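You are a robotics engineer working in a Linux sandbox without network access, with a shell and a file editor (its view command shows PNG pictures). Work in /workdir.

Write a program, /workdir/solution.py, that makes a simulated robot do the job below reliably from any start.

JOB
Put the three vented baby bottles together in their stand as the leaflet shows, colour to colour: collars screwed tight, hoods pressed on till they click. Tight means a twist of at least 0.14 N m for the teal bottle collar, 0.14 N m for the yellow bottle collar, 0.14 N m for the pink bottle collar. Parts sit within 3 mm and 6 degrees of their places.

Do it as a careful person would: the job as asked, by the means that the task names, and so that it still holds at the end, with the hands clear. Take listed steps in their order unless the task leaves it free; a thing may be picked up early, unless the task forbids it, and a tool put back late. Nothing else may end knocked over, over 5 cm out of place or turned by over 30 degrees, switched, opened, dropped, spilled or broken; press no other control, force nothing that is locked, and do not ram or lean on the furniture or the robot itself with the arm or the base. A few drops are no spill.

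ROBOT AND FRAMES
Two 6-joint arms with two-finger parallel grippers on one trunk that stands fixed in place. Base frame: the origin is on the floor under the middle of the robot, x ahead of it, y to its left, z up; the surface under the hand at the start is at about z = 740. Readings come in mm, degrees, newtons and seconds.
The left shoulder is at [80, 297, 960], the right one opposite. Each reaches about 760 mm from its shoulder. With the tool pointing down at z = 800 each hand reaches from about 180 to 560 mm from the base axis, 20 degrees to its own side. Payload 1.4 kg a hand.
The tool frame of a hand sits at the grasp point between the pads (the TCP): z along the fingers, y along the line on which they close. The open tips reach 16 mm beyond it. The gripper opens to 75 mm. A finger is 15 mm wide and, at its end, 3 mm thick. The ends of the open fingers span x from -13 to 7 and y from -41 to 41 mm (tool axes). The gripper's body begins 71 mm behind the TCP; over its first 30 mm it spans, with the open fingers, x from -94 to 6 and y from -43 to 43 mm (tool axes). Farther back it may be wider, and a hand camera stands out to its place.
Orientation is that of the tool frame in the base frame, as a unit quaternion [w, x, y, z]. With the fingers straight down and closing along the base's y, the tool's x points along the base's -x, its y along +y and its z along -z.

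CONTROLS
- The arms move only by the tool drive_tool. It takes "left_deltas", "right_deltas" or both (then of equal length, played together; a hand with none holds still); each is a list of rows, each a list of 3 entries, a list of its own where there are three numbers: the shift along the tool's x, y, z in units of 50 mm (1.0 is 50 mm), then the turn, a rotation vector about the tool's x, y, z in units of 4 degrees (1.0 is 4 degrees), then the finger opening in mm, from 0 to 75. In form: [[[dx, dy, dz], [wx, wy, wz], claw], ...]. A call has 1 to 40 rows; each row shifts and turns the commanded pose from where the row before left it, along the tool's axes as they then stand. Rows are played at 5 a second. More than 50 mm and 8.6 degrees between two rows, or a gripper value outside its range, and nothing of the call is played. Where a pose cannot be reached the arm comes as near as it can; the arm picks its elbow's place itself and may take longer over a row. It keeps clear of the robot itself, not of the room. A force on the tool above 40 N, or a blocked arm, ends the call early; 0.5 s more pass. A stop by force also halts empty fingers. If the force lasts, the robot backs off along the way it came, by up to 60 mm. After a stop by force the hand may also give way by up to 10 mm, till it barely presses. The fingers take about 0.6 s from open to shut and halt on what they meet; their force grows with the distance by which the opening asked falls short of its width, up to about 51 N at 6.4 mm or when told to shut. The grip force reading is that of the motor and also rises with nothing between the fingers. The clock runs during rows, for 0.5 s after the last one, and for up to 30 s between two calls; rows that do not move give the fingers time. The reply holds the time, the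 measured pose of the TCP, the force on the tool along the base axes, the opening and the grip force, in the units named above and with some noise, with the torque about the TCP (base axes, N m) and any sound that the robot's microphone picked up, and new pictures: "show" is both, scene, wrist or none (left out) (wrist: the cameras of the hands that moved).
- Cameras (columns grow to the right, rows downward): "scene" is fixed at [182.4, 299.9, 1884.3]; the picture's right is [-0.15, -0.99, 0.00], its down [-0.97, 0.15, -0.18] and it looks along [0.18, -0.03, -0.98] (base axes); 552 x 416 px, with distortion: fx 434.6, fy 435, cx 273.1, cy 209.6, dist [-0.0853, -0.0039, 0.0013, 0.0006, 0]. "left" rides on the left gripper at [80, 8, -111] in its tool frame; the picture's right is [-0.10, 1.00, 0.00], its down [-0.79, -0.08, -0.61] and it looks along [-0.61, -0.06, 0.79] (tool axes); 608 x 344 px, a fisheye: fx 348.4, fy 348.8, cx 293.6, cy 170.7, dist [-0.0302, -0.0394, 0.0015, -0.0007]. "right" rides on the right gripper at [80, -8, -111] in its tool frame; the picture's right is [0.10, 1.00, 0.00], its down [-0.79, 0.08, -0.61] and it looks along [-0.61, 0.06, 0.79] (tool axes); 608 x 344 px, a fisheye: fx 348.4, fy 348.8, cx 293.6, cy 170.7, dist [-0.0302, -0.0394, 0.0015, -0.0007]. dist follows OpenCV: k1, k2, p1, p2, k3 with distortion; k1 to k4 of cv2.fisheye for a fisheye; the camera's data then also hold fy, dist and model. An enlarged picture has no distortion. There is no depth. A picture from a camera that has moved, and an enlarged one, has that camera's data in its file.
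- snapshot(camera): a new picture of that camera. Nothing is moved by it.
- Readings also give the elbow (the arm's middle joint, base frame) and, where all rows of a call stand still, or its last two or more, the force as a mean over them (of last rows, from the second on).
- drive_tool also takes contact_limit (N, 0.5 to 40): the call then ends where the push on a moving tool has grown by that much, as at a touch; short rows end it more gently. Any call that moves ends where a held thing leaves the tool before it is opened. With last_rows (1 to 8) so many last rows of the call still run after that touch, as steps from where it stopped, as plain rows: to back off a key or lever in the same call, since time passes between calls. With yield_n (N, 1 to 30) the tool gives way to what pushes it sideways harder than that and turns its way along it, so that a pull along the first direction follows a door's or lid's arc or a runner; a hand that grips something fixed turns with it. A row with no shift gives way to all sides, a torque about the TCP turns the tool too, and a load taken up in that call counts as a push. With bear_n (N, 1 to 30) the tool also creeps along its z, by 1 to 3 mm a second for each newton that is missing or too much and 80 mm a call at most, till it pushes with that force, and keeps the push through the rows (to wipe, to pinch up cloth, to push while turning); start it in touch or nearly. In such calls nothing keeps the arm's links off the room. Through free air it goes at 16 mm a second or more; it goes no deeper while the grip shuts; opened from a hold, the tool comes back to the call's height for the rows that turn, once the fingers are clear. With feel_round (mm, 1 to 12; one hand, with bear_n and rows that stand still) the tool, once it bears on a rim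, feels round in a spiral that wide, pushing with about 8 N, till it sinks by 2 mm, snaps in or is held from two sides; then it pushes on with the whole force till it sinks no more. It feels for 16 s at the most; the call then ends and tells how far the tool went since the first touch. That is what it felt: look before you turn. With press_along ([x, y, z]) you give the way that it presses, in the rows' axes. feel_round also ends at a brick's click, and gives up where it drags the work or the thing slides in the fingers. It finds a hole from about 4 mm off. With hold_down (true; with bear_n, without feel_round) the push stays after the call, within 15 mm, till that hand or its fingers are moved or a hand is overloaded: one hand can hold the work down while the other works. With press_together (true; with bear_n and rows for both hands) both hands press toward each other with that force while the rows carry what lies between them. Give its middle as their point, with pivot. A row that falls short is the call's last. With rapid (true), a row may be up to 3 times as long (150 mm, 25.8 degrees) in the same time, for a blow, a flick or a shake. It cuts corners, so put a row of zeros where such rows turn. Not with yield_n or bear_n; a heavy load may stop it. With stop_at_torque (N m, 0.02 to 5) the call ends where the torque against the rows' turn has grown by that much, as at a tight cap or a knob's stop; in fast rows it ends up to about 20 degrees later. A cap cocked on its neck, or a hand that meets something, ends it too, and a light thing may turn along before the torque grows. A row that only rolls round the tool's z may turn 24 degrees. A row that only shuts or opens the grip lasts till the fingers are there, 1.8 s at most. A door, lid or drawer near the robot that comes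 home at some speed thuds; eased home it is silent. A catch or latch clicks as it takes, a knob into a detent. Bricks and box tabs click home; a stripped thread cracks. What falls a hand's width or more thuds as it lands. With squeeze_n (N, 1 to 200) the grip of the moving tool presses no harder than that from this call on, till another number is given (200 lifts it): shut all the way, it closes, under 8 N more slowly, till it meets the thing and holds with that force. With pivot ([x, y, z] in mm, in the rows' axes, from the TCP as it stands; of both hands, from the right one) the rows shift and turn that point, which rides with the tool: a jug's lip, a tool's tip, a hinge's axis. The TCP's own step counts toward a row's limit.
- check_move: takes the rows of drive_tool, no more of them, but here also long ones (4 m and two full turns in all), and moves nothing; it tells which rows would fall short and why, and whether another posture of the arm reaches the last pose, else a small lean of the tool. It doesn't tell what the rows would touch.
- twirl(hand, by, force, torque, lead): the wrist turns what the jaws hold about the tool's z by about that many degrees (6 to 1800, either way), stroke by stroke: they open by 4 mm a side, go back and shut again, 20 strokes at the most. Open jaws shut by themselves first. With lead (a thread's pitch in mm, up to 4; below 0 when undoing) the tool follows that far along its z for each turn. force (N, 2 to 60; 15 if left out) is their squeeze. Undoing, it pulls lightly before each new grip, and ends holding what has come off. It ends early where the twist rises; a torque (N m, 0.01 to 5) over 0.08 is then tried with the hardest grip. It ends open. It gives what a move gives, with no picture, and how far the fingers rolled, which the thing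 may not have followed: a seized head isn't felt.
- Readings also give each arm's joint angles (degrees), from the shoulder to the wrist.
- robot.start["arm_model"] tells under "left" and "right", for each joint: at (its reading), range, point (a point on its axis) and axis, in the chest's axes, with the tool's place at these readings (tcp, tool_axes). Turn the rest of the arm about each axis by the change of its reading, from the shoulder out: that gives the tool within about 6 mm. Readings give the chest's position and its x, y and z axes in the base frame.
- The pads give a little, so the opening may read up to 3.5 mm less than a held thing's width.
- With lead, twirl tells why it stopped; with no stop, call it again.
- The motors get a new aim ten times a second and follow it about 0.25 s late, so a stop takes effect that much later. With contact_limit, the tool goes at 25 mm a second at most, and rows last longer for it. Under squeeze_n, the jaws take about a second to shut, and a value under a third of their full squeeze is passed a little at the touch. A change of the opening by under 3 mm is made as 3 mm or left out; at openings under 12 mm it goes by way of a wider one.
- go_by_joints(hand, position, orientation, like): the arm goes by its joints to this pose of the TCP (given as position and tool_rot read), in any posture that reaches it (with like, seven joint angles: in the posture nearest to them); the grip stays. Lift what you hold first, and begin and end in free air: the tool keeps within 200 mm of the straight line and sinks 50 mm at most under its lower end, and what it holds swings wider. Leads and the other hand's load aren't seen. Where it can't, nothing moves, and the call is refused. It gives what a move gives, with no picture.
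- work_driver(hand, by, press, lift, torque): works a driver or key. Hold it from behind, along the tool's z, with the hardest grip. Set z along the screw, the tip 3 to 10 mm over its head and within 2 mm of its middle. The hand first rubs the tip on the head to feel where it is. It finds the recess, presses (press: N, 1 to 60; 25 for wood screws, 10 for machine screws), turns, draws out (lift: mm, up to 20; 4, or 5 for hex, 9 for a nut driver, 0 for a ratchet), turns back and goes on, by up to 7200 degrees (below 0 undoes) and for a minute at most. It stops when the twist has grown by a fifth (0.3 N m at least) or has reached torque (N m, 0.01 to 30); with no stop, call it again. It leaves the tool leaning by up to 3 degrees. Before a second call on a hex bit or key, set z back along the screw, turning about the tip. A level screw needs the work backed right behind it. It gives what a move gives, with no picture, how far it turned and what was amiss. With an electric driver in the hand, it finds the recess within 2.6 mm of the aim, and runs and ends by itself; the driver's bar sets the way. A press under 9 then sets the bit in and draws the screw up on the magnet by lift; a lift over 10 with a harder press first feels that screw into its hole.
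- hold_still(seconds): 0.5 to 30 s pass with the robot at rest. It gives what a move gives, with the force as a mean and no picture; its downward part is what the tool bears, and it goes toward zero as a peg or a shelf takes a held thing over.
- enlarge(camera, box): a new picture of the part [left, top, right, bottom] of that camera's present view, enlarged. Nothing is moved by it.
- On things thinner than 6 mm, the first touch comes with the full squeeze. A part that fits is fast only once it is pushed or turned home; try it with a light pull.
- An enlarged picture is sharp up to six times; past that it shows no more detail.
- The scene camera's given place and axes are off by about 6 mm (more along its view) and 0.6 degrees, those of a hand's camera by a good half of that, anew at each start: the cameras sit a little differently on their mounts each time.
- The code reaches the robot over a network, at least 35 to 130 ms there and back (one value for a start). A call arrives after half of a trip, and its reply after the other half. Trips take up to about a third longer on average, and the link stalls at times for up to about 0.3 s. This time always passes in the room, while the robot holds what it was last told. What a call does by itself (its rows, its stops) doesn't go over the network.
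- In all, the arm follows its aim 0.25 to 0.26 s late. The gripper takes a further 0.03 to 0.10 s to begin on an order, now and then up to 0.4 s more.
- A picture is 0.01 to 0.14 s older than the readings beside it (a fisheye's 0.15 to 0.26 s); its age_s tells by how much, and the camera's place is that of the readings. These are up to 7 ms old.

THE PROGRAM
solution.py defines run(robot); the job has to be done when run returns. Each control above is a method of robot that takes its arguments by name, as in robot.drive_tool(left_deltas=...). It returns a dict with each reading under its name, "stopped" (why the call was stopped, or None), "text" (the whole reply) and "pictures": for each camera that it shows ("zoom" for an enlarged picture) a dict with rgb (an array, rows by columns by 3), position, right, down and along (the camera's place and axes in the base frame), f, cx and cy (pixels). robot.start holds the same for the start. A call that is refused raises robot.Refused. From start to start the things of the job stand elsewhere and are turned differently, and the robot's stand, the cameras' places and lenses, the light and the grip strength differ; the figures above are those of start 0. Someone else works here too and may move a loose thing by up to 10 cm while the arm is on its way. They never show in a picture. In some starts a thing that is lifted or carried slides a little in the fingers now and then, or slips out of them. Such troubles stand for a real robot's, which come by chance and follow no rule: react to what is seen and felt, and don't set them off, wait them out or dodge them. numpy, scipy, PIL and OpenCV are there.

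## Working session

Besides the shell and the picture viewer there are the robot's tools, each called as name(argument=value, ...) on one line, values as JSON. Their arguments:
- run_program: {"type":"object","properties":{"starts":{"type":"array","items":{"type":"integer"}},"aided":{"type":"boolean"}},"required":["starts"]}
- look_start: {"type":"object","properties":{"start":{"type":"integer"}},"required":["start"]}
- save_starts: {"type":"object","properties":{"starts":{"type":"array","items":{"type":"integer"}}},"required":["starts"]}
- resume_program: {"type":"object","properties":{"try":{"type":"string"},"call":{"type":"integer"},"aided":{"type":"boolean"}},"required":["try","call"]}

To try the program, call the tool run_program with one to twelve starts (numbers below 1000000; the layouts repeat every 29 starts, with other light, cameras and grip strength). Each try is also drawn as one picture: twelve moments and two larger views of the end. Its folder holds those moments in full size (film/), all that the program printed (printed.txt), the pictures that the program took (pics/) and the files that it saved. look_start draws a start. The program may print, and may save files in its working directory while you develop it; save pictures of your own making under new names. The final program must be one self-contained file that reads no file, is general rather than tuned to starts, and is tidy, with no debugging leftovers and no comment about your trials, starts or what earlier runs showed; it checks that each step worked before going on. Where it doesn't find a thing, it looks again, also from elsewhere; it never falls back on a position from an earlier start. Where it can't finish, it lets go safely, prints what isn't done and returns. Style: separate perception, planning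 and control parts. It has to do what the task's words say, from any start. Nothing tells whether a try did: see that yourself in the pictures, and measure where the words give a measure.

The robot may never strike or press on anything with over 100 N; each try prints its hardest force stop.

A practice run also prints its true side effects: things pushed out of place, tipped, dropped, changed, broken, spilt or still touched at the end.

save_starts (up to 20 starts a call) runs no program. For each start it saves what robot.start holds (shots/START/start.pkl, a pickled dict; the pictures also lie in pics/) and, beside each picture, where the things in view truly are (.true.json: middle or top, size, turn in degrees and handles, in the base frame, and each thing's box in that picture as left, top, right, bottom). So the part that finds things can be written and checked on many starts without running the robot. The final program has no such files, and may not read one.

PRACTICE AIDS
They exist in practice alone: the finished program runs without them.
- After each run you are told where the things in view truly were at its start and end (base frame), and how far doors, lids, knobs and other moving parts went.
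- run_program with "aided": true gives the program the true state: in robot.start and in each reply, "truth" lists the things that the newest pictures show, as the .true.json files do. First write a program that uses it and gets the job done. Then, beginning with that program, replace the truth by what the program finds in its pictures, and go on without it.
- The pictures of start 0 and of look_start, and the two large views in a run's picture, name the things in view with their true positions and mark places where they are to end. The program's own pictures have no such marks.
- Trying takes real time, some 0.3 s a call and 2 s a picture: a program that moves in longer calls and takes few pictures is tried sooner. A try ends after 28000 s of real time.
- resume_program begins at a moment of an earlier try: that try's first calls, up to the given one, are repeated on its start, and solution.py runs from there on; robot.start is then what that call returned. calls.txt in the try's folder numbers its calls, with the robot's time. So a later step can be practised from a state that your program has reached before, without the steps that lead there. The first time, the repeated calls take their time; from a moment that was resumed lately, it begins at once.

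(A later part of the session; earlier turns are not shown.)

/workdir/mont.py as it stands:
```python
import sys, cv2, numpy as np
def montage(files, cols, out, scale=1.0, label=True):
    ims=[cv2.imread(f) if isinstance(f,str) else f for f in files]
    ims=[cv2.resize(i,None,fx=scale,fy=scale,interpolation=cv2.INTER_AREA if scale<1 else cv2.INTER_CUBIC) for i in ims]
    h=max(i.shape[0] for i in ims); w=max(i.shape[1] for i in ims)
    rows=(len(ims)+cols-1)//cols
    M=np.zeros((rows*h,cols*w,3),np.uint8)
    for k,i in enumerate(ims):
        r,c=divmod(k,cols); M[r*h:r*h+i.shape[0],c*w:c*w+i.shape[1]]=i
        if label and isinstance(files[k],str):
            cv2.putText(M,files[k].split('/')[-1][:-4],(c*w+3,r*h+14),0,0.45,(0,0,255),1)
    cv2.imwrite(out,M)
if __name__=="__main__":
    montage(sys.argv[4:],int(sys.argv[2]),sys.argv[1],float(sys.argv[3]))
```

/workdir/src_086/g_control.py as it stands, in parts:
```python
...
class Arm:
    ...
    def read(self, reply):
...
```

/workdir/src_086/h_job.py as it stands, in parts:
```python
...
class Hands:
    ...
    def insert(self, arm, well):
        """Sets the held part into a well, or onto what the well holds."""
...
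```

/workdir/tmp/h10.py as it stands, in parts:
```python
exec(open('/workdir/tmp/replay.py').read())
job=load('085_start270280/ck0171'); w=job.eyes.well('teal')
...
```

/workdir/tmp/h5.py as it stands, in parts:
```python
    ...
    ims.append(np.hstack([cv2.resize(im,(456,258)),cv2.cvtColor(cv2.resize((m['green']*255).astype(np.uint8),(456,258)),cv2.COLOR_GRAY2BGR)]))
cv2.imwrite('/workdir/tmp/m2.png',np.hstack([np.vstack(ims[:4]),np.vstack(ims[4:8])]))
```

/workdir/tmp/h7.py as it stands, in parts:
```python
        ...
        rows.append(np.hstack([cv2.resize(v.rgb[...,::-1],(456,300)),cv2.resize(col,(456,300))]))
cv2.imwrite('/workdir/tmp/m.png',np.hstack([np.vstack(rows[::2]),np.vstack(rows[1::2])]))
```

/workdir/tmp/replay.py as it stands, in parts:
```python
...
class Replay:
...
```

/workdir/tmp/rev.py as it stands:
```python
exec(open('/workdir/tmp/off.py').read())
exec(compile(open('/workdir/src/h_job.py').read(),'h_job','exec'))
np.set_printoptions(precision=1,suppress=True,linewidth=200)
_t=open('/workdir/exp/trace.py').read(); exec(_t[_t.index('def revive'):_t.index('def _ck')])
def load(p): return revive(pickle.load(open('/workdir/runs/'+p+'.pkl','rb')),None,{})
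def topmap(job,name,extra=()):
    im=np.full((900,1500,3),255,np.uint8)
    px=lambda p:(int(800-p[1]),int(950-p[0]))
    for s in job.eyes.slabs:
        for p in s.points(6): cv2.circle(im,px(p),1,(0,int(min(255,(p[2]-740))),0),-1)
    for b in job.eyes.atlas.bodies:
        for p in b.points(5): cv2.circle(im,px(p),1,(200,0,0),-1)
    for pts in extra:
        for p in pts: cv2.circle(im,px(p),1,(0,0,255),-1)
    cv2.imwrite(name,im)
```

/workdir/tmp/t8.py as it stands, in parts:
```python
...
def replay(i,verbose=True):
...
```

run_program(starts=[197925,963578,406895,3488])

```text
start 197925: the program ran to its end; ended at 1355 s after 669 calls; force stops 0; side effects: none; picture: runs/086_start197925/film.png
truly, at the start (base frame, mm): bottle stand middle [444.0, 245.0, 756.0], turned 85.0 degrees; teal vented bottle middle [423.0, 639.0, 794.0], turned 60.0 degrees; vent tube middle [626.0, 656.0, 783.0], turned 173.0 degrees; latex teat middle [300.0, 27.0, 760.0], turned 37.0 degrees; yellow vented bottle middle [299.0, 465.0, 794.0], turned 74.0 degrees; vent tube middle [582.0, 455.0, 783.0], turned 102.0 degrees; latex teat middle [329.0, 170.0, 760.0], turned -167.0 degrees; pink vented bottle middle [424.0, 497.0, 794.0], turned -78.0 degrees; vent tube middle [335.0, 330.0, 783.0], turned -121.0 degrees; latex teat middle [255.0, 128.0, 760.0], turned 61.0 degrees; teal bottle collar middle [252.0, -136.0, 750.0], turned -161.0 degrees; teal teat hood middle [594.0, 290.0, 762.0], turned -146.0 degrees; yellow bottle collar middle [385.0, 6.0, 750.0], turned -10.0 degrees; yellow teat hood middle [650.0, 23.0, 762.0], turned 76.0 degrees; pink bottle collar middle [436.0, -94.0, 750.0], turned -128.0 degrees; pink teat hood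 middle [570.0, 56.0, 762.0], turned -10.0 degrees
truly, at the end (base frame, mm): bottle stand middle [444.0, 245.0, 756.0], turned 85.0 degrees; teal vented bottle middle [438.0, 165.0, 802.0], turned -104.0 degrees; vent tube middle [439.0, 165.0, 827.0], turned 75.0 degrees; latex teat middle [451.0, 324.0, 878.0], turned 14.0 degrees; yellow vented bottle middle [444.0, 246.0, 802.0], turned -77.0 degrees; vent tube middle [443.0, 246.0, 827.0], turned 37.0 degrees; pink vented bottle middle [451.0, 324.0, 802.0], turned -159.0 degrees; vent tube middle [451.0, 324.0, 827.0], turned 176.0 degrees; latex teat middle [443.0, 246.0, 878.0], turned 47.0 degrees; teal bottle collar middle [438.0, 165.0, 855.0], turned -84.0 degrees; teal teat hood middle [438.0, 165.0, 881.0], turned -160.0 degrees; yellow bottle collar middle [444.0, 246.0, 855.0], turned 159.0 degrees; yellow teat hood middle [444.0, 246.0, 881.0], turned 93.0 degrees; pink bottle collar middle [451.0, 324.0, 855.0], turned 37.0 degrees; pink teat hood middle [451.0, 324.0, 881.0], turned 15.0 degrees
All three bottles are put together.

start 963578: the program ran to its end; ended at 1496 s after 701 calls; force stops 0; side effects: none; picture: runs/086_start963578/film.png
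truly, at the start (base frame, mm): bottle stand middle [421.0, 103.0, 756.0], turned -5.0 degrees; teal vented bottle middle [476.0, 573.0, 794.0], turned -157.0 degrees; vent tube middle [733.0, 425.0, 783.0], turned 113.0 degrees; latex teat middle [423.0, -29.0, 760.0], turned -16.0 degrees; yellow vented bottle middle [386.0, 232.0, 794.0], turned -164.0 degrees; vent tube middle [481.0, 224.0, 783.0], turned 50.0 degrees; latex teat middle [297.0, -119.0, 760.0], turned 69.0 degrees; pink vented bottle middle [477.0, 336.0, 794.0], turned -109.0 degrees; vent tube middle [441.0, 497.0, 783.0], turned 78.0 degrees; latex teat middle [375.0, -98.0, 760.0], turned 26.0 degrees; teal bottle collar middle [598.0, -196.0, 750.0], turned 80.0 degrees; teal teat hood middle [685.0, -298.0, 762.0], turned -87.0 degrees; yellow bottle collar middle [576.0, -121.0, 750.0], turned -13.0 degrees; yellow teat hood middle [590.0, -347.0, 762.0], turned 144.0 degrees; pink bottle collar middle [422.0, -322.0, 750.0], turned -51.0 degrees; pink teat hood middle [438.0, -190.0, 762.0], turned 84.0 degrees
truly, at the end (base frame, mm): bottle stand middle [421.0, 103.0, 756.0], turned -5.0 degrees; teal vented bottle middle [342.0, 109.0, 802.0], turned 100.0 degrees; vent tube middle [343.0, 109.0, 827.0], turned -10.0 degrees; latex teat middle [421.0, 104.0, 878.0], turned -98.0 degrees; yellow vented bottle middle [421.0, 103.0, 802.0], turned 151.0 degrees; vent tube middle [501.0, 96.0, 827.0], turned -26.0 degrees; latex teat middle [342.0, 110.0, 878.0], turned -12.0 degrees; pink vented bottle middle [500.0, 96.0, 802.0], turned 173.0 degrees; vent tube middle [421.0, 103.0, 827.0], turned -36.0 degrees; latex teat middle [500.0, 96.0, 878.0], turned -15.0 degrees; teal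 bottle collar middle [342.0, 109.0, 855.0], turned -144.0 degrees; teal teat hood middle [342.0, 109.0, 881.0], turned -39.0 degrees; yellow bottle collar middle [421.0, 103.0, 854.0], turned 127.0 degrees; yellow teat hood middle [421.0, 103.0, 881.0], turned 174.0 degrees; pink bottle collar middle [500.0, 96.0, 855.0], turned 114.0 degrees; pink teat hood middle [500.0, 96.0, 881.0], turned 111.0 degrees
All three bottles are put together.

start 406895: the program ran to its end; ended at 1475 s after 718 calls; force stops 0; side effects: none; picture: runs/086_start406895/film.png
truly, at the start (base frame, mm): bottle stand middle [482.0, 200.0, 756.0], turned -93.0 degrees; teal vented bottle middle [349.0, 218.0, 794.0], turned -155.0 degrees; vent tube middle [624.0, 228.0, 783.0], turned -140.0 degrees; latex teat middle [402.0, -234.0, 760.0], turned 85.0 degrees; yellow vented bottle middle [324.0, 320.0, 794.0], turned 88.0 degrees; vent tube middle [642.0, 510.0, 783.0], turned -25.0 degrees; latex teat middle [596.0, -65.0, 760.0], turned -47.0 degrees; pink vented bottle middle [328.0, 527.0, 794.0], turned 50.0 degrees; vent tube middle [506.0, 489.0, 783.0], turned 48.0 degrees; latex teat middle [340.0, 120.0, 760.0], turned 119.0 degrees; teal bottle collar middle [631.0, 94.0, 750.0], turned -37.0 degrees; teal teat hood middle [579.0, 5.0, 762.0], turned 94.0 degrees; yellow bottle collar middle [314.0, -92.0, 750.0], turned -122.0 degrees; yellow teat hood middle [629.0, -209.0, 762.0], turned 178.0 degrees; pink bottle collar middle [411.0, -39.0, 750.0], turned 80.0 degrees; pink teat hood middle [500.0, -48.0, 762.0], turned 41.0 degrees
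truly, at the end (base frame, mm): bottle stand middle [482.0, 200.0, 756.0], turned -93.0 degrees; teal vented bottle middle [486.0, 279.0, 802.0], turned 173.0 degrees; vent tube middle [481.0, 201.0, 827.0], turned 144.0 degrees; yellow vented bottle middle [481.0, 200.0, 802.0], turned -34.0 degrees; vent tube middle [478.0, 122.0, 827.0], turned -38.0 degrees; pink vented bottle middle [478.0, 121.0, 802.0], turned -38.0 degrees; vent tube middle [486.0, 280.0, 827.0], turned -5.0 degrees; latex teat middle [486.0, 280.0, 878.0], turned 81.0 degrees; teal bottle collar middle [486.0, 279.0, 855.0], turned 133.0 degrees; teal teat hood middle [486.0, 279.0, 881.0], turned 105.0 degrees; yellow bottle collar middle [481.0, 200.0, 855.0], turned 42.0 degrees; yellow teat hood middle [481.0, 200.0, 881.0], turned -177.0 degrees; pink bottle collar middle [478.0, 121.0, 855.0], turned -95.0 degrees; pink teat hood middle [478.0, 121.0, 881.0], turned 56.0 degrees
All three bottles are put together.

start 3488: the program ran to its end; ended at 1471 s after 716 calls; force stops 0; side effects: none; picture: runs/086_start3488/film.png
truly, at the start (base frame, mm): bottle stand middle [380.0, 82.0, 756.0], turned -135.0 degrees; teal vented bottle middle [309.0, 255.0, 794.0], turned 156.0 degrees; vent tube middle [497.0, 463.0, 783.0], turned -175.0 degrees; latex teat middle [602.0, -24.0, 760.0], turned 178.0 degrees; yellow vented bottle middle [616.0, 281.0, 794.0], turned 0.0 degrees; vent tube middle [457.0, 548.0, 783.0], turned 83.0 degrees; latex teat middle [452.0, -114.0, 760.0], turned -105.0 degrees; pink vented bottle middle [406.0, 318.0, 794.0], turned 163.0 degrees; vent tube middle [636.0, 481.0, 783.0], turned -3.0 degrees; latex teat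 middle [385.0, -146.0, 760.0], turned -1.0 degrees; teal bottle collar middle [524.0, 262.0, 750.0], turned 58.0 degrees; teal teat hood middle [586.0, 63.0, 762.0], turned -77.0 degrees; yellow bottle collar middle [302.0, -218.0, 750.0], turned 111.0 degrees; yellow teat hood middle [428.0, -323.0, 762.0], turned 50.0 degrees; pink bottle collar middle [611.0, -98.0, 750.0], turned -63.0 degrees; pink teat hood middle [509.0, -227.0, 762.0], turned 150.0 degrees
truly, at the end (base frame, mm): bottle stand middle [380.0, 81.0, 756.0], turned -135.0 degrees; teal vented bottle middle [437.0, 138.0, 802.0], turned 108.0 degrees; vent tube middle [379.0, 82.0, 827.0], turned 95.0 degrees; latex teat middle [324.0, 24.0, 878.0], turned 137.0 degrees; yellow vented bottle middle [379.0, 82.0, 802.0], turned -67.0 degrees; vent tube middle [437.0, 139.0, 827.0], turned -24.0 degrees; latex teat middle [379.0, 81.0, 878.0], turned -146.0 degrees; pink vented bottle middle [323.0, 25.0, 802.0], turned 8.0 degrees; vent tube middle [323.0, 24.0, 827.0], turned -129.0 degrees; latex teat middle [437.0, 139.0, 878.0], turned -61.0 degrees; teal bottle collar middle [437.0, 138.0, 855.0], turned -170.0 degrees; teal teat hood middle [437.0, 138.0, 881.0], turned -53.0 degrees; yellow bottle collar middle [379.0, 82.0, 855.0], turned -125.0 degrees; yellow teat hood middle [379.0, 82.0, 881.0], turned 99.0 degrees; pink bottle collar middle [323.0, 25.0, 855.0], turned 85.0 degrees; pink teat hood middle [323.0, 25.0, 881.0], turned -169.0 degrees
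Trying again: the teat is not to be seen in front of the hand.
All three bottles are put together.
```

run_program(starts=[184975,780281,877984,399096,699013,121118])

```text
start 184975: the program ran to its end; ended at 1381 s after 680 calls; force stops 0; side effects: none; picture: runs/087_start184975/film.png
truly, at the start (base frame, mm): bottle stand middle [445.0, 149.0, 756.0], turned -92.0 degrees; teal vented bottle middle [253.0, 502.0, 794.0], turned -16.0 degrees; vent tube middle [547.0, 553.0, 783.0], turned -88.0 degrees; latex teat middle [259.0, 49.0, 760.0], turned 84.0 degrees; yellow vented bottle middle [560.0, 88.0, 794.0], turned -46.0 degrees; vent tube middle [405.0, 357.0, 783.0], turned -149.0 degrees; latex teat middle [509.0, -228.0, 760.0], turned -113.0 degrees; pink vented bottle middle [328.0, 276.0, 794.0], turned 175.0 degrees; vent tube middle [462.0, 440.0, 783.0], turned -175.0 degrees; latex teat middle [374.0, -273.0, 760.0], turned -86.0 degrees; teal bottle collar middle [342.0, 81.0, 750.0], turned -53.0 degrees; teal teat hood middle [301.0, -220.0, 762.0], turned -169.0 degrees; yellow bottle collar middle [403.0, -86.0, 750.0], turned 69.0 degrees; yellow teat hood middle [553.0, -110.0, 762.0], turned -56.0 degrees; pink bottle collar middle [250.0, -58.0, 750.0], turned -141.0 degrees; pink teat hood middle [411.0, -190.0, 762.0], turned 11.0 degrees
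truly, at the end (base frame, mm): bottle stand middle [444.0, 149.0, 756.0], turned -92.0 degrees; teal vented bottle middle [445.0, 228.0, 802.0], turned -140.0 degrees; vent tube middle [442.0, 69.0, 827.0], turned 147.0 degrees; latex teat middle [445.0, 228.0, 878.0], turned 64.0 degrees; yellow vented bottle middle [443.0, 148.0, 802.0], turned -112.0 degrees; vent tube middle [445.0, 229.0, 827.0], turned 130.0 degrees; pink vented bottle middle [442.0, 69.0, 802.0], turned 76.0 degrees; vent tube middle [444.0, 149.0, 827.0], turned 112.0 degrees; teal bottle collar middle [445.0, 228.0, 854.0], turned -167.0 degrees; teal teat hood middle [445.0, 228.0, 881.0], turned -150.0 degrees; yellow bottle collar middle [443.0, 148.0, 855.0], turned -154.0 degrees; yellow teat hood middle [443.0, 148.0, 881.0], turned -20.0 degrees; pink bottle collar middle [442.0, 69.0, 855.0], turned 25.0 degrees; pink teat hood middle [442.0, 69.0, 881.0], turned 34.0 degrees
All three bottles are put together.

start 780281: the program ran to its end; ended at 1533 s after 725 calls; force stops 0; side effects: none; picture: runs/087_start780281/film.png
truly, at the start (base frame, mm): bottle stand middle [459.0, 205.0, 756.0], turned 96.0 degrees; teal vented bottle middle [640.0, 547.0, 794.0], turned 164.0 degrees; vent tube middle [413.0, 560.0, 783.0], turned 178.0 degrees; latex teat middle [344.0, -47.0, 760.0], turned 3.0 degrees; yellow vented bottle middle [281.0, 353.0, 794.0], turned -107.0 degrees; vent tube middle [562.0, 387.0, 783.0], turned -41.0 degrees; latex teat middle [565.0, 33.0, 760.0], turned 116.0 degrees; pink vented bottle middle [273.0, 564.0, 794.0], turned 169.0 degrees; vent tube middle [590.0, 305.0, 783.0], turned -161.0 degrees; latex teat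 middle [254.0, -125.0, 760.0], turned 116.0 degrees; teal bottle collar middle [346.0, -179.0, 750.0], turned 101.0 degrees; teal teat hood middle [290.0, 125.0, 762.0], turned 138.0 degrees; yellow bottle collar middle [334.0, 20.0, 750.0], turned 179.0 degrees; yellow teat hood middle [471.0, -68.0, 762.0], turned -55.0 degrees; pink bottle collar middle [598.0, -132.0, 750.0], turned -149.0 degrees; pink teat hood middle [437.0, -203.0, 762.0], turned 107.0 degrees
truly, at the end (base frame, mm): bottle stand middle [459.0, 205.0, 756.0], turned 96.0 degrees; teal vented bottle middle [468.0, 126.0, 802.0], turned 72.0 degrees; vent tube middle [449.0, 285.0, 827.0], turned 135.0 degrees; yellow vented bottle middle [458.0, 204.0, 802.0], turned 119.0 degrees; vent tube middle [468.0, 126.0, 827.0], turned -130.0 degrees; pink vented bottle middle [449.0, 284.0, 802.0], turned 117.0 degrees; vent tube middle [458.0, 205.0, 827.0], turned -174.0 degrees; teal bottle collar middle [468.0, 126.0, 854.0], turned -143.0 degrees; teal teat hood middle [468.0, 126.0, 881.0], turned 151.0 degrees; yellow bottle collar middle [458.0, 204.0, 855.0], turned -9.0 degrees; yellow teat hood middle [458.0, 204.0, 881.0], turned -23.0 degrees; pink bottle collar middle [449.0, 284.0, 855.0], turned 52.0 degrees; pink teat hood middle [449.0, 284.0, 881.0], turned 153.0 degrees; vent drying holder middle [455.0, 484.0, 781.0], turned -93.0 degrees
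All three bottles are put together.

start 877984: the program ran to its end; ended at 1608 s after 781 calls; force stops 0; side effects: none; picture: runs/087_start877984/film.png
truly, at the start (base frame, mm): bottle stand middle [501.0, 110.0, 756.0], turned 2.0 degrees; teal vented bottle middle [603.0, 248.0, 794.0], turned -51.0 degrees; vent tube middle [637.0, 492.0, 783.0], turned 80.0 degrees; latex teat middle [320.0, 235.0, 760.0], turned 70.0 degrees; yellow vented bottle middle [433.0, 387.0, 794.0], turned -87.0 degrees; vent tube middle [458.0, 232.0, 783.0], turned 154.0 degrees; latex teat middle [281.0, -98.0, 760.0], turned -175.0 degrees; pink vented bottle middle [333.0, 518.0, 794.0], turned -56.0 degrees; vent tube middle [657.0, 425.0, 783.0], turned -140.0 degrees; latex teat middle [329.0, 106.0, 760.0], turned -141.0 degrees; teal bottle collar middle [471.0, -150.0, 750.0], turned 124.0 degrees; teal teat hood middle [582.0, -13.0, 762.0], turned -7.0 degrees; yellow bottle collar middle [375.0, -296.0, 750.0], turned -40.0 degrees; yellow teat hood middle [537.0, -302.0, 762.0], turned 146.0 degrees; pink bottle collar middle [383.0, -88.0, 750.0], turned 77.0 degrees; pink teat hood middle [585.0, -190.0, 762.0], turned -144.0 degrees
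truly, at the end (base frame, mm): bottle stand middle [501.0, 110.0, 756.0], turned 2.0 degrees; teal vented bottle middle [422.0, 107.0, 802.0], turned -114.0 degrees; vent tube middle [422.0, 107.0, 827.0], turned -47.0 degrees; latex teat middle [501.0, 111.0, 878.0], turned 6.0 degrees; yellow vented bottle middle [501.0, 110.0, 802.0], turned -161.0 degrees; vent tube middle [582.0, 113.0, 827.0], turned 114.0 degrees; latex teat middle [582.0, 113.0, 878.0], turned 173.0 degrees; pink vented bottle middle [581.0, 113.0, 802.0], turned -150.0 degrees; vent tube middle [501.0, 111.0, 827.0], turned 128.0 degrees; latex teat middle [422.0, 107.0, 878.0], turned -147.0 degrees; teal bottle collar middle [422.0, 107.0, 855.0], turned -80.0 degrees; teal teat hood middle [422.0, 107.0, 881.0], turned 16.0 degrees; yellow bottle collar middle [501.0, 110.0, 855.0], turned 162.0 degrees; yellow teat hood middle [501.0, 110.0, 881.0], turned 175.0 degrees; pink bottle collar middle [581.0, 113.0, 855.0], turned -102.0 degrees; pink teat hood middle [581.0, 113.0, 881.0], turned -96.0 degrees
All three bottles are put together.

start 399096: the program ran to its end; ended at 1371 s after 664 calls; force stops 0; side effects: none; picture: runs/087_start399096/film.png
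truly, at the start (base frame, mm): bottle stand middle [402.0, 10.0, 756.0], turned 177.0 degrees; teal vented bottle middle [360.0, 253.0, 794.0], turned -3.0 degrees; vent tube middle [236.0, 259.0, 783.0], turned -163.0 degrees; latex teat middle [266.0, 141.0, 760.0], turned 129.0 degrees; yellow vented bottle middle [383.0, 363.0, 794.0], turned 42.0 degrees; vent tube middle [433.0, 468.0, 783.0], turned 0.0 degrees; latex teat middle [628.0, -277.0, 760.0], turned -117.0 degrees; pink vented bottle middle [599.0, 207.0, 794.0], turned -87.0 degrees; vent tube middle [516.0, 302.0, 783.0], turned -17.0 degrees; latex teat middle [412.0, -140.0, 760.0], turned -42.0 degrees; teal bottle collar middle [497.0, -173.0, 750.0], turned -98.0 degrees; teal teat hood middle [438.0, -328.0, 762.0], turned 94.0 degrees; yellow bottle collar middle [489.0, 131.0, 750.0], turned -114.0 degrees; yellow teat hood middle [517.0, -335.0, 762.0], turned 93.0 degrees; pink bottle collar middle [355.0, -245.0, 750.0], turned 18.0 degrees; pink teat hood middle [584.0, -76.0, 762.0], turned -12.0 degrees
truly, at the end (base frame, mm): bottle stand middle [402.0, 9.0, 756.0], turned 177.0 degrees; teal vented bottle middle [483.0, 5.0, 802.0], turned -60.0 degrees; vent tube middle [323.0, 12.0, 827.0], turned 132.0 degrees; latex teat middle [403.0, 8.0, 878.0], turned 36.0 degrees; yellow vented bottle middle [403.0, 8.0, 802.0], turned -23.0 degrees; vent tube middle [483.0, 6.0, 827.0], turned -87.0 degrees; latex teat middle [323.0, 12.0, 878.0], turned -143.0 degrees; pink vented bottle middle [323.0, 12.0, 802.0], turned 154.0 degrees; vent tube middle [404.0, 9.0, 827.0], turned -115.0 degrees; latex teat middle [483.0, 6.0, 878.0], turned -76.0 degrees; teal bottle collar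 middle [483.0, 5.0, 855.0], turned 53.0 degrees; teal teat hood middle [483.0, 5.0, 881.0], turned 137.0 degrees; yellow bottle collar middle [403.0, 8.0, 855.0], turned 2.0 degrees; yellow teat hood middle [403.0, 8.0, 881.0], turned 123.0 degrees; pink bottle collar middle [323.0, 12.0, 854.0], turned 149.0 degrees; pink teat hood middle [323.0, 12.0, 881.0], turned -7.0 degrees
All three bottles are put together.

start 699013: the program ran to its end; ended at 1459 s after 706 calls; force stops 0; side effects: none; picture: runs/087_start699013/film.png
truly, at the start (base frame, mm): bottle stand middle [329.0, 124.0, 756.0], turned 173.0 degrees; teal vented bottle middle [255.0, 389.0, 794.0], turned -132.0 degrees; vent tube middle [563.0, 457.0, 783.0], turned 161.0 degrees; latex teat middle [250.0, -129.0, 760.0], turned -89.0 degrees; yellow vented bottle middle [250.0, 523.0, 794.0], turned 159.0 degrees; vent tube middle [516.0, 298.0, 783.0], turned -4.0 degrees; latex teat middle [271.0, 8.0, 760.0], turned -64.0 degrees; pink vented bottle middle [348.0, 254.0, 794.0], turned -49.0 degrees; vent tube middle [440.0, 231.0, 783.0], turned -161.0 degrees; latex teat middle [519.0, 75.0, 760.0], turned 15.0 degrees; teal bottle collar middle [453.0, -55.0, 750.0], turned -150.0 degrees; teal teat hood middle [257.0, -258.0, 762.0], turned -94.0 degrees; yellow bottle collar middle [383.0, -247.0, 750.0], turned 27.0 degrees; yellow teat hood middle [477.0, -316.0, 762.0], turned 85.0 degrees; pink bottle collar middle [560.0, -158.0, 750.0], turned -50.0 degrees; pink teat hood middle [540.0, 159.0, 762.0], turned -13.0 degrees
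truly, at the end (base frame, mm): bottle stand middle [329.0, 124.0, 756.0], turned 173.0 degrees; teal vented bottle middle [408.0, 114.0, 802.0], turned 75.0 degrees; vent tube middle [329.0, 125.0, 827.0], turned 35.0 degrees; yellow vented bottle middle [328.0, 124.0, 802.0], turned 59.0 degrees; vent tube middle [250.0, 135.0, 827.0], turned 95.0 degrees; pink vented bottle middle [250.0, 135.0, 802.0], turned 74.0 degrees; vent tube middle [409.0, 115.0, 827.0], turned 119.0 degrees; teal bottle collar middle [408.0, 114.0, 855.0], turned -18.0 degrees; teal teat hood middle [408.0, 114.0, 881.0], turned -124.0 degrees; yellow bottle collar middle [328.0, 124.0, 855.0], turned 165.0 degrees; yellow teat hood middle [328.0, 124.0, 881.0], turned 125.0 degrees; pink bottle collar middle [250.0, 135.0, 855.0], turned -67.0 degrees; pink teat hood middle [250.0, 135.0, 881.0], turned -31.0 degrees; vent drying holder middle [470.0, 420.0, 781.0], turned -90.0 degrees
Trying again: stopped in row 14 (left hand): the held thing left the tool; the commanded pose is now the measured one.
All three bottles are put together.

start 121118: the program ran to its end; ended at 1558 s after 724 calls; force stops 0; side effects: none; picture: runs/087_start121118/film.png
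truly, at the start (base frame, mm): bottle stand middle [438.0, 147.0, 756.0], turned -92.0 degrees; teal vented bottle middle [530.0, 585.0, 794.0], turned 43.0 degrees; vent tube middle [355.0, 544.0, 783.0], turned -72.0 degrees; latex teat middle [443.0, -37.0, 760.0], turned 118.0 degrees; yellow vented bottle middle [260.0, 435.0, 794.0], turned 145.0 degrees; vent tube middle [518.0, 366.0, 799.0], turned 19.0 degrees; latex teat middle [537.0, 70.0, 760.0], turned 138.0 degrees; pink vented bottle middle [616.0, 484.0, 794.0], turned -72.0 degrees; vent tube middle [460.0, 314.0, 783.0], turned 6.0 degrees; latex teat middle [506.0, -226.0, 760.0], turned 102.0 degrees; teal bottle collar middle [261.0, -319.0, 750.0], turned 170.0 degrees; teal teat hood middle [291.0, 119.0, 762.0], turned -96.0 degrees; yellow bottle collar middle [570.0, 249.0, 750.0], turned -23.0 degrees; yellow teat hood middle [410.0, -304.0, 762.0], turned -126.0 degrees; pink bottle collar middle [395.0, -138.0, 750.0], turned -15.0 degrees; pink teat hood middle [534.0, -149.0, 762.0], turned -141.0 degrees
truly, at the end (base frame, mm): bottle stand middle [436.0, 147.0, 756.0], turned -91.0 degrees; teal vented bottle middle [438.0, 226.0, 802.0], turned -73.0 degrees; vent tube middle [437.0, 227.0, 827.0], turned 175.0 degrees; yellow vented bottle middle [436.0, 146.0, 802.0], turned -31.0 degrees; vent tube middle [434.0, 66.0, 827.0], turned -87.0 degrees; latex teat middle [437.0, 146.0, 878.0], turned 138.0 degrees; pink vented bottle middle [434.0, 66.0, 802.0], turned -154.0 degrees; vent tube middle [437.0, 146.0, 827.0], turned -101.0 degrees; latex teat middle [434.0, 66.0, 878.0], turned 43.0 degrees; teal bottle collar middle [438.0, 226.0, 855.0], turned 79.0 degrees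; teal teat hood middle [438.0, 226.0, 881.0], turned -6.0 degrees; yellow bottle collar middle [436.0, 146.0, 855.0], turned 63.0 degrees; yellow teat hood middle [436.0, 146.0, 881.0], turned -78.0 degrees; pink bottle collar middle [434.0, 66.0, 855.0], turned 96.0 degrees; pink teat hood middle [434.0, 66.0, 881.0], turned -110.0 degrees; vent drying holder middle [517.0, 421.0, 781.0], turned -89.0 degrees
Trying again: the teat is not to be seen in front of the hand.
All three bottles are put together.
```

```bash
cd /workdir; md5sum solution.py runs/08[67]_*/solution.py | cut -c1-32 | sort | uniq -c; ls runs/087_start699013/film; python3 - <<'E'
import glob,cv2,numpy as np
rows=[]
for d in sorted(glob.glob('/workdir/runs/08[67]_*')):
    fs=sorted(f for f in glob.glob(d+'/film/*') if f.endswith(('png','jpg')))
    print(d,len(fs),cv2.imread(fs[0]).shape)
E
cat tmp/sheet.py; python3 tmp/sheet.py '08[67]'
```

```text
     11 0ad34cc3acdf208427137a633f85c240
00_0s.png
01_52s.png
02_110s.png
03_177s.png
04_253s.png
05_358s.png
06_492s.png
07_682s.png
08_893s.png
09_1102s.png
10_1294s.png
11_1459s.png
/workdir/runs/086_start197925 12 (400, 640, 3)
/workdir/runs/086_start3488 12 (400, 640, 3)
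/workdir/runs/086_start406895 12 (400, 640, 3)
/workdir/runs/086_start963578 12 (400, 640, 3)
/workdir/runs/087_start121118 12 (400, 640, 3)
/workdir/runs/087_start184975 12 (400, 640, 3)
/workdir/runs/087_start399096 12 (400, 640, 3)
/workdir/runs/087_start699013 12 (400, 640, 3)
/workdir/runs/087_start780281 12 (400, 640, 3)
/workdir/runs/087_start877984 12 (400, 640, 3)
import sys, glob, cv2
sys.path.insert(0,'/workdir')
from mont import montage
ims=[]
for d in sorted(glob.glob('runs/%s_*'%sys.argv[1])):
    F=sorted(glob.glob(d+'/film/*.png'))
    for f in (F[6],F[11]):
        im=cv2.resize(cv2.imread(f),(400,300),interpolation=cv2.INTER_AREA)
        cv2.putText(im,d.split('start')[1]+' '+f.split('_')[-1][:-4],(4,292),0,0.6,(0,0,255),2); ims.append(im)
montage(ims,4,'tmp/sheet.png')
```

View /workdir/tmp/sheet.png

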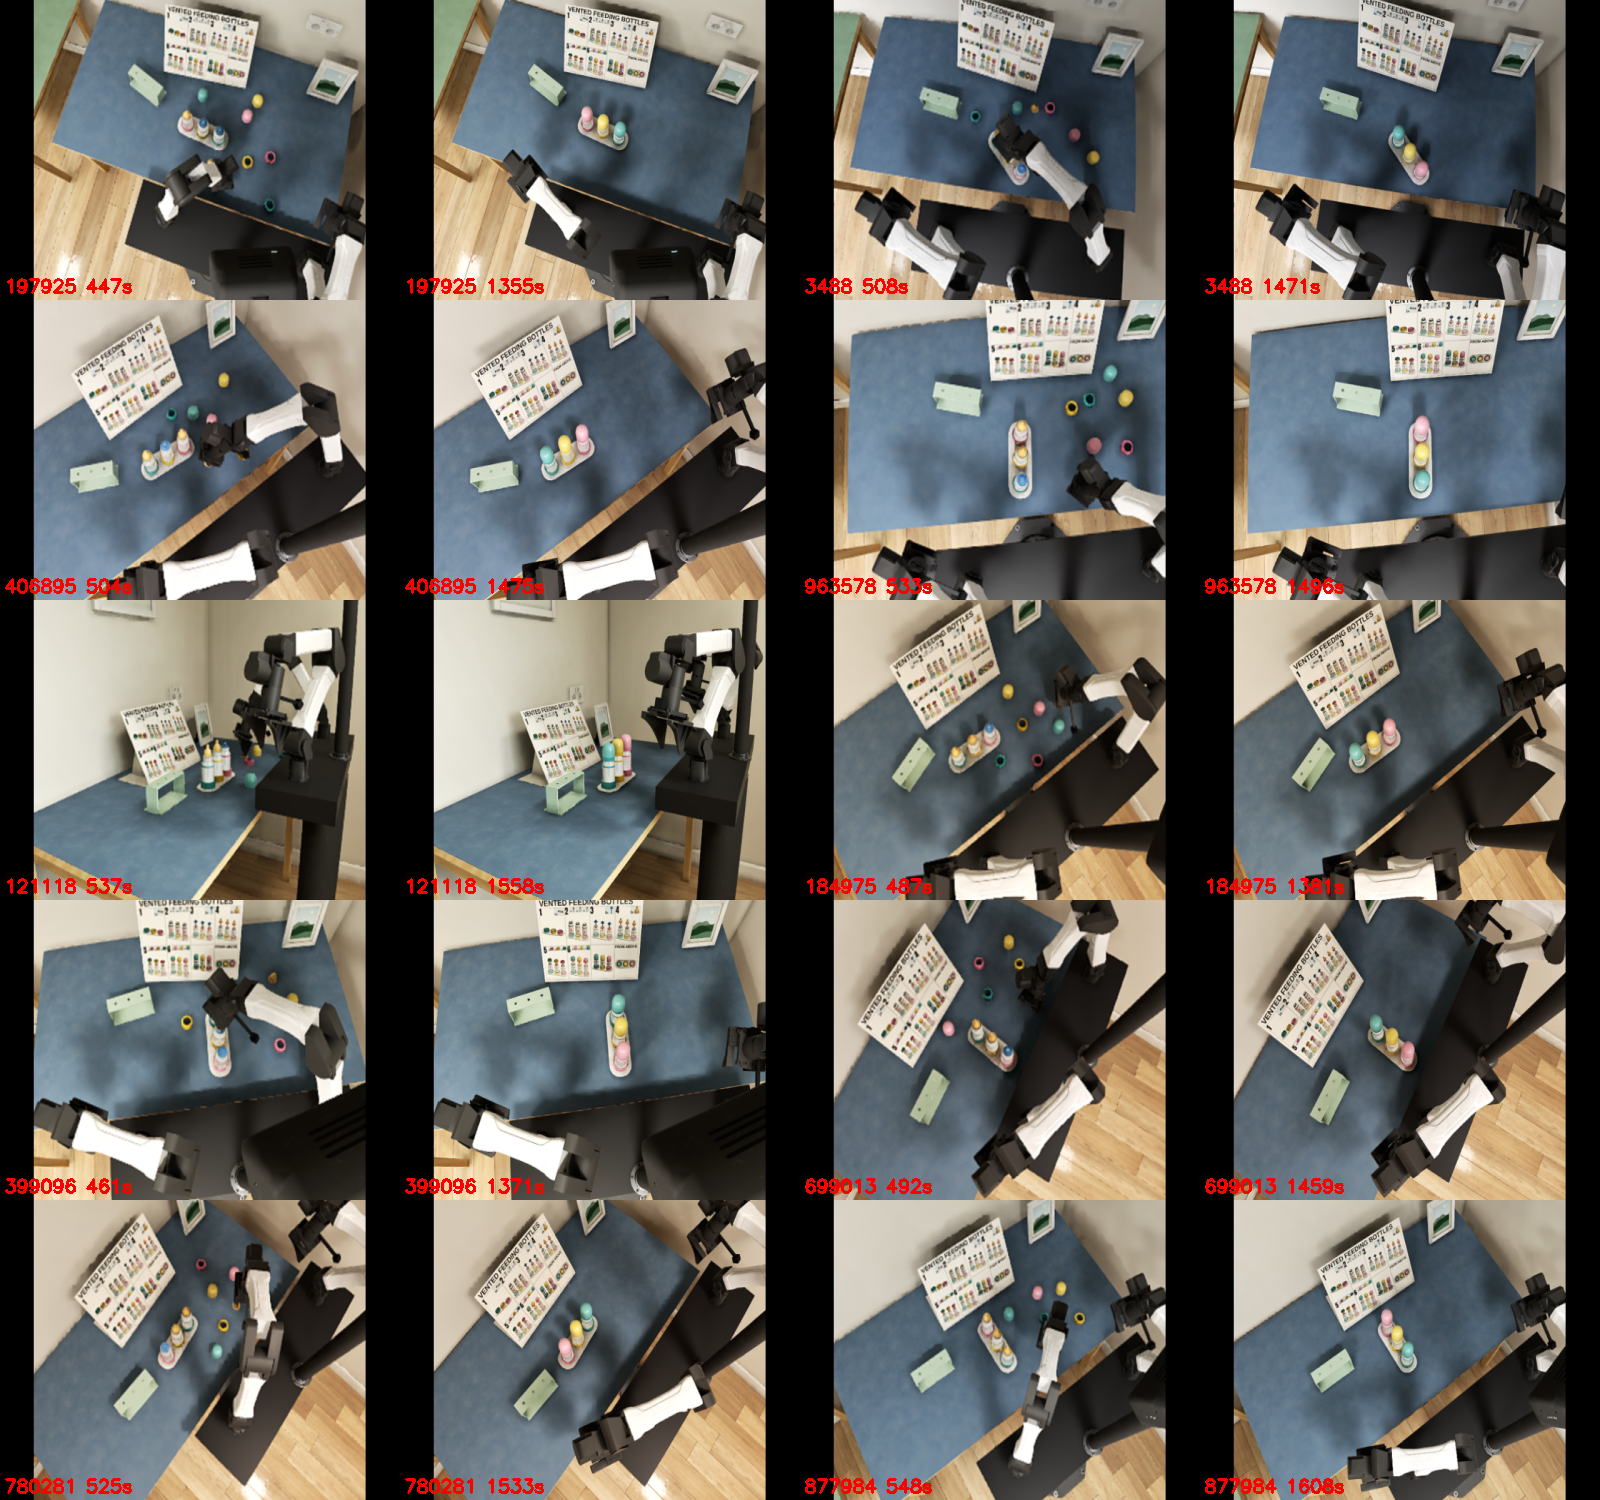

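View /workdir/runs/087_start699013/film.png

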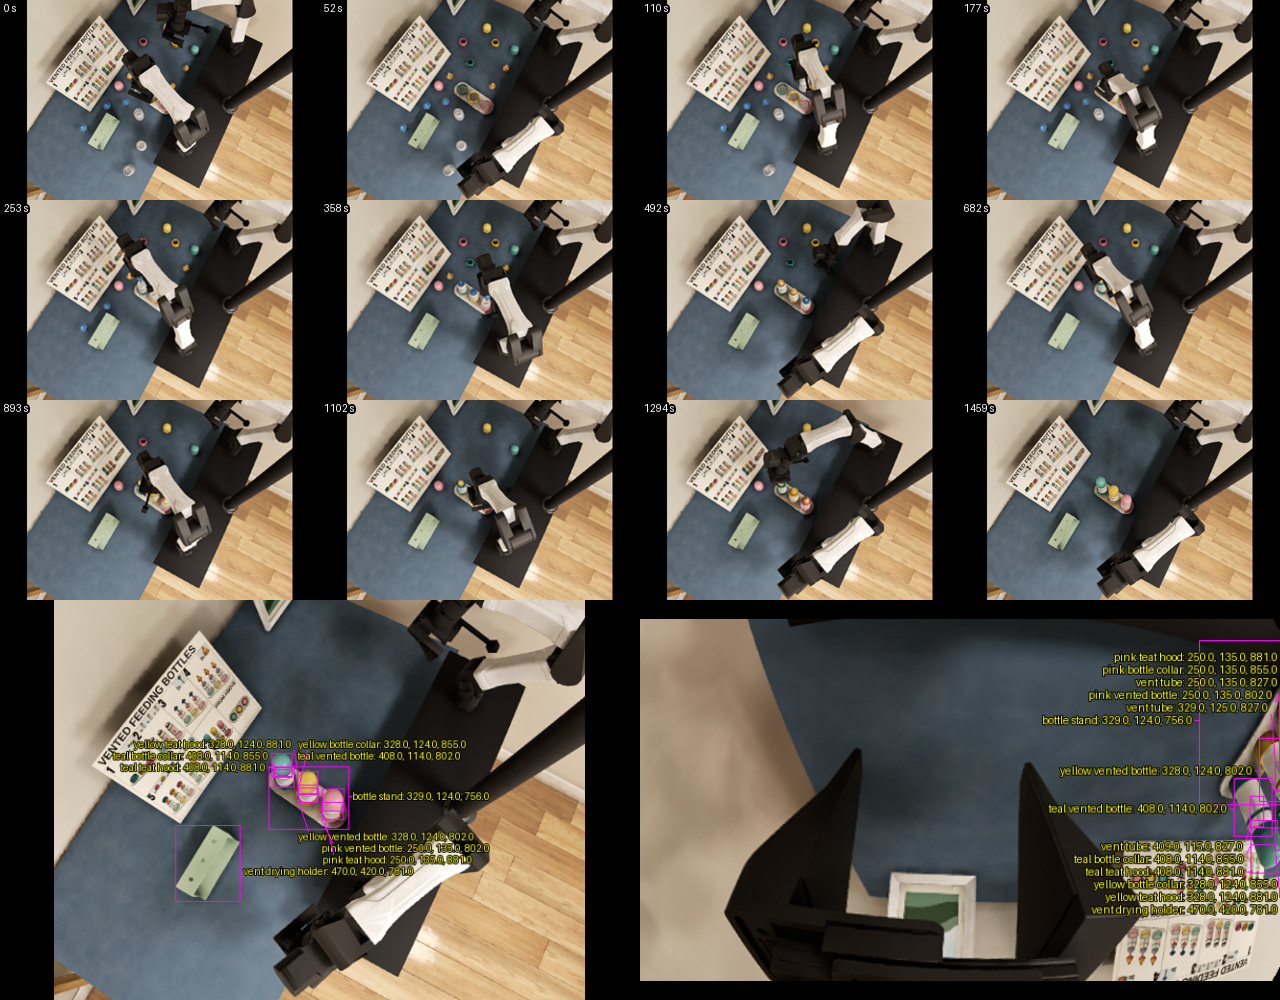

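```bash
cd /workdir; grep -vn "s drive_tool$\|s snapshot$\|s enlarge$" runs/087_start699013/calls.txt | head; cat > tmp/h12.py <<'E'
exec(open('/workdir/tmp/replay.py').read())
import sys; sys.path.insert(0,'/workdir')
from mont import montage
ims=[]
for run in ('086_start197925','086_start406895','087_start184975','087_start780281','087_start121118'):
    F=sorted(glob.glob('/workdir/runs/%s/film/*.png'%run))
    for f in (F[1],F[9],F[10],F[11]):
        im=cv2.resize(cv2.imread(f)[40:360,90:500],(450,351)); cv2.putText(im,run[9:]+' '+f.split('_')[-1][:-4],(4,342),0,.6,(0,0,255),2); ims.append(im)
montage(ims,4,'/workdir/tmp/m2.png')
ims=[]
for f in Replay('087_start699013').files:
    if 'zoom' in f: print(f.split('/')[-1],end=' ')
    if 'left' in f:
        im=cv2.resize(cv2.imread(f),(152,86),interpolation=cv2.INTER_AREA); cv2.putText(im,f.split('/')[-1][:3],(2,82),0,.45,(0,0,255),1); ims.append(im)
montage(ims,12,'/workdir/tmp/m.png')
E
python3 tmp/h12.py
```

```text
004_zoom.png 005_zoom.png 006_zoom.png 007_zoom.png 
```

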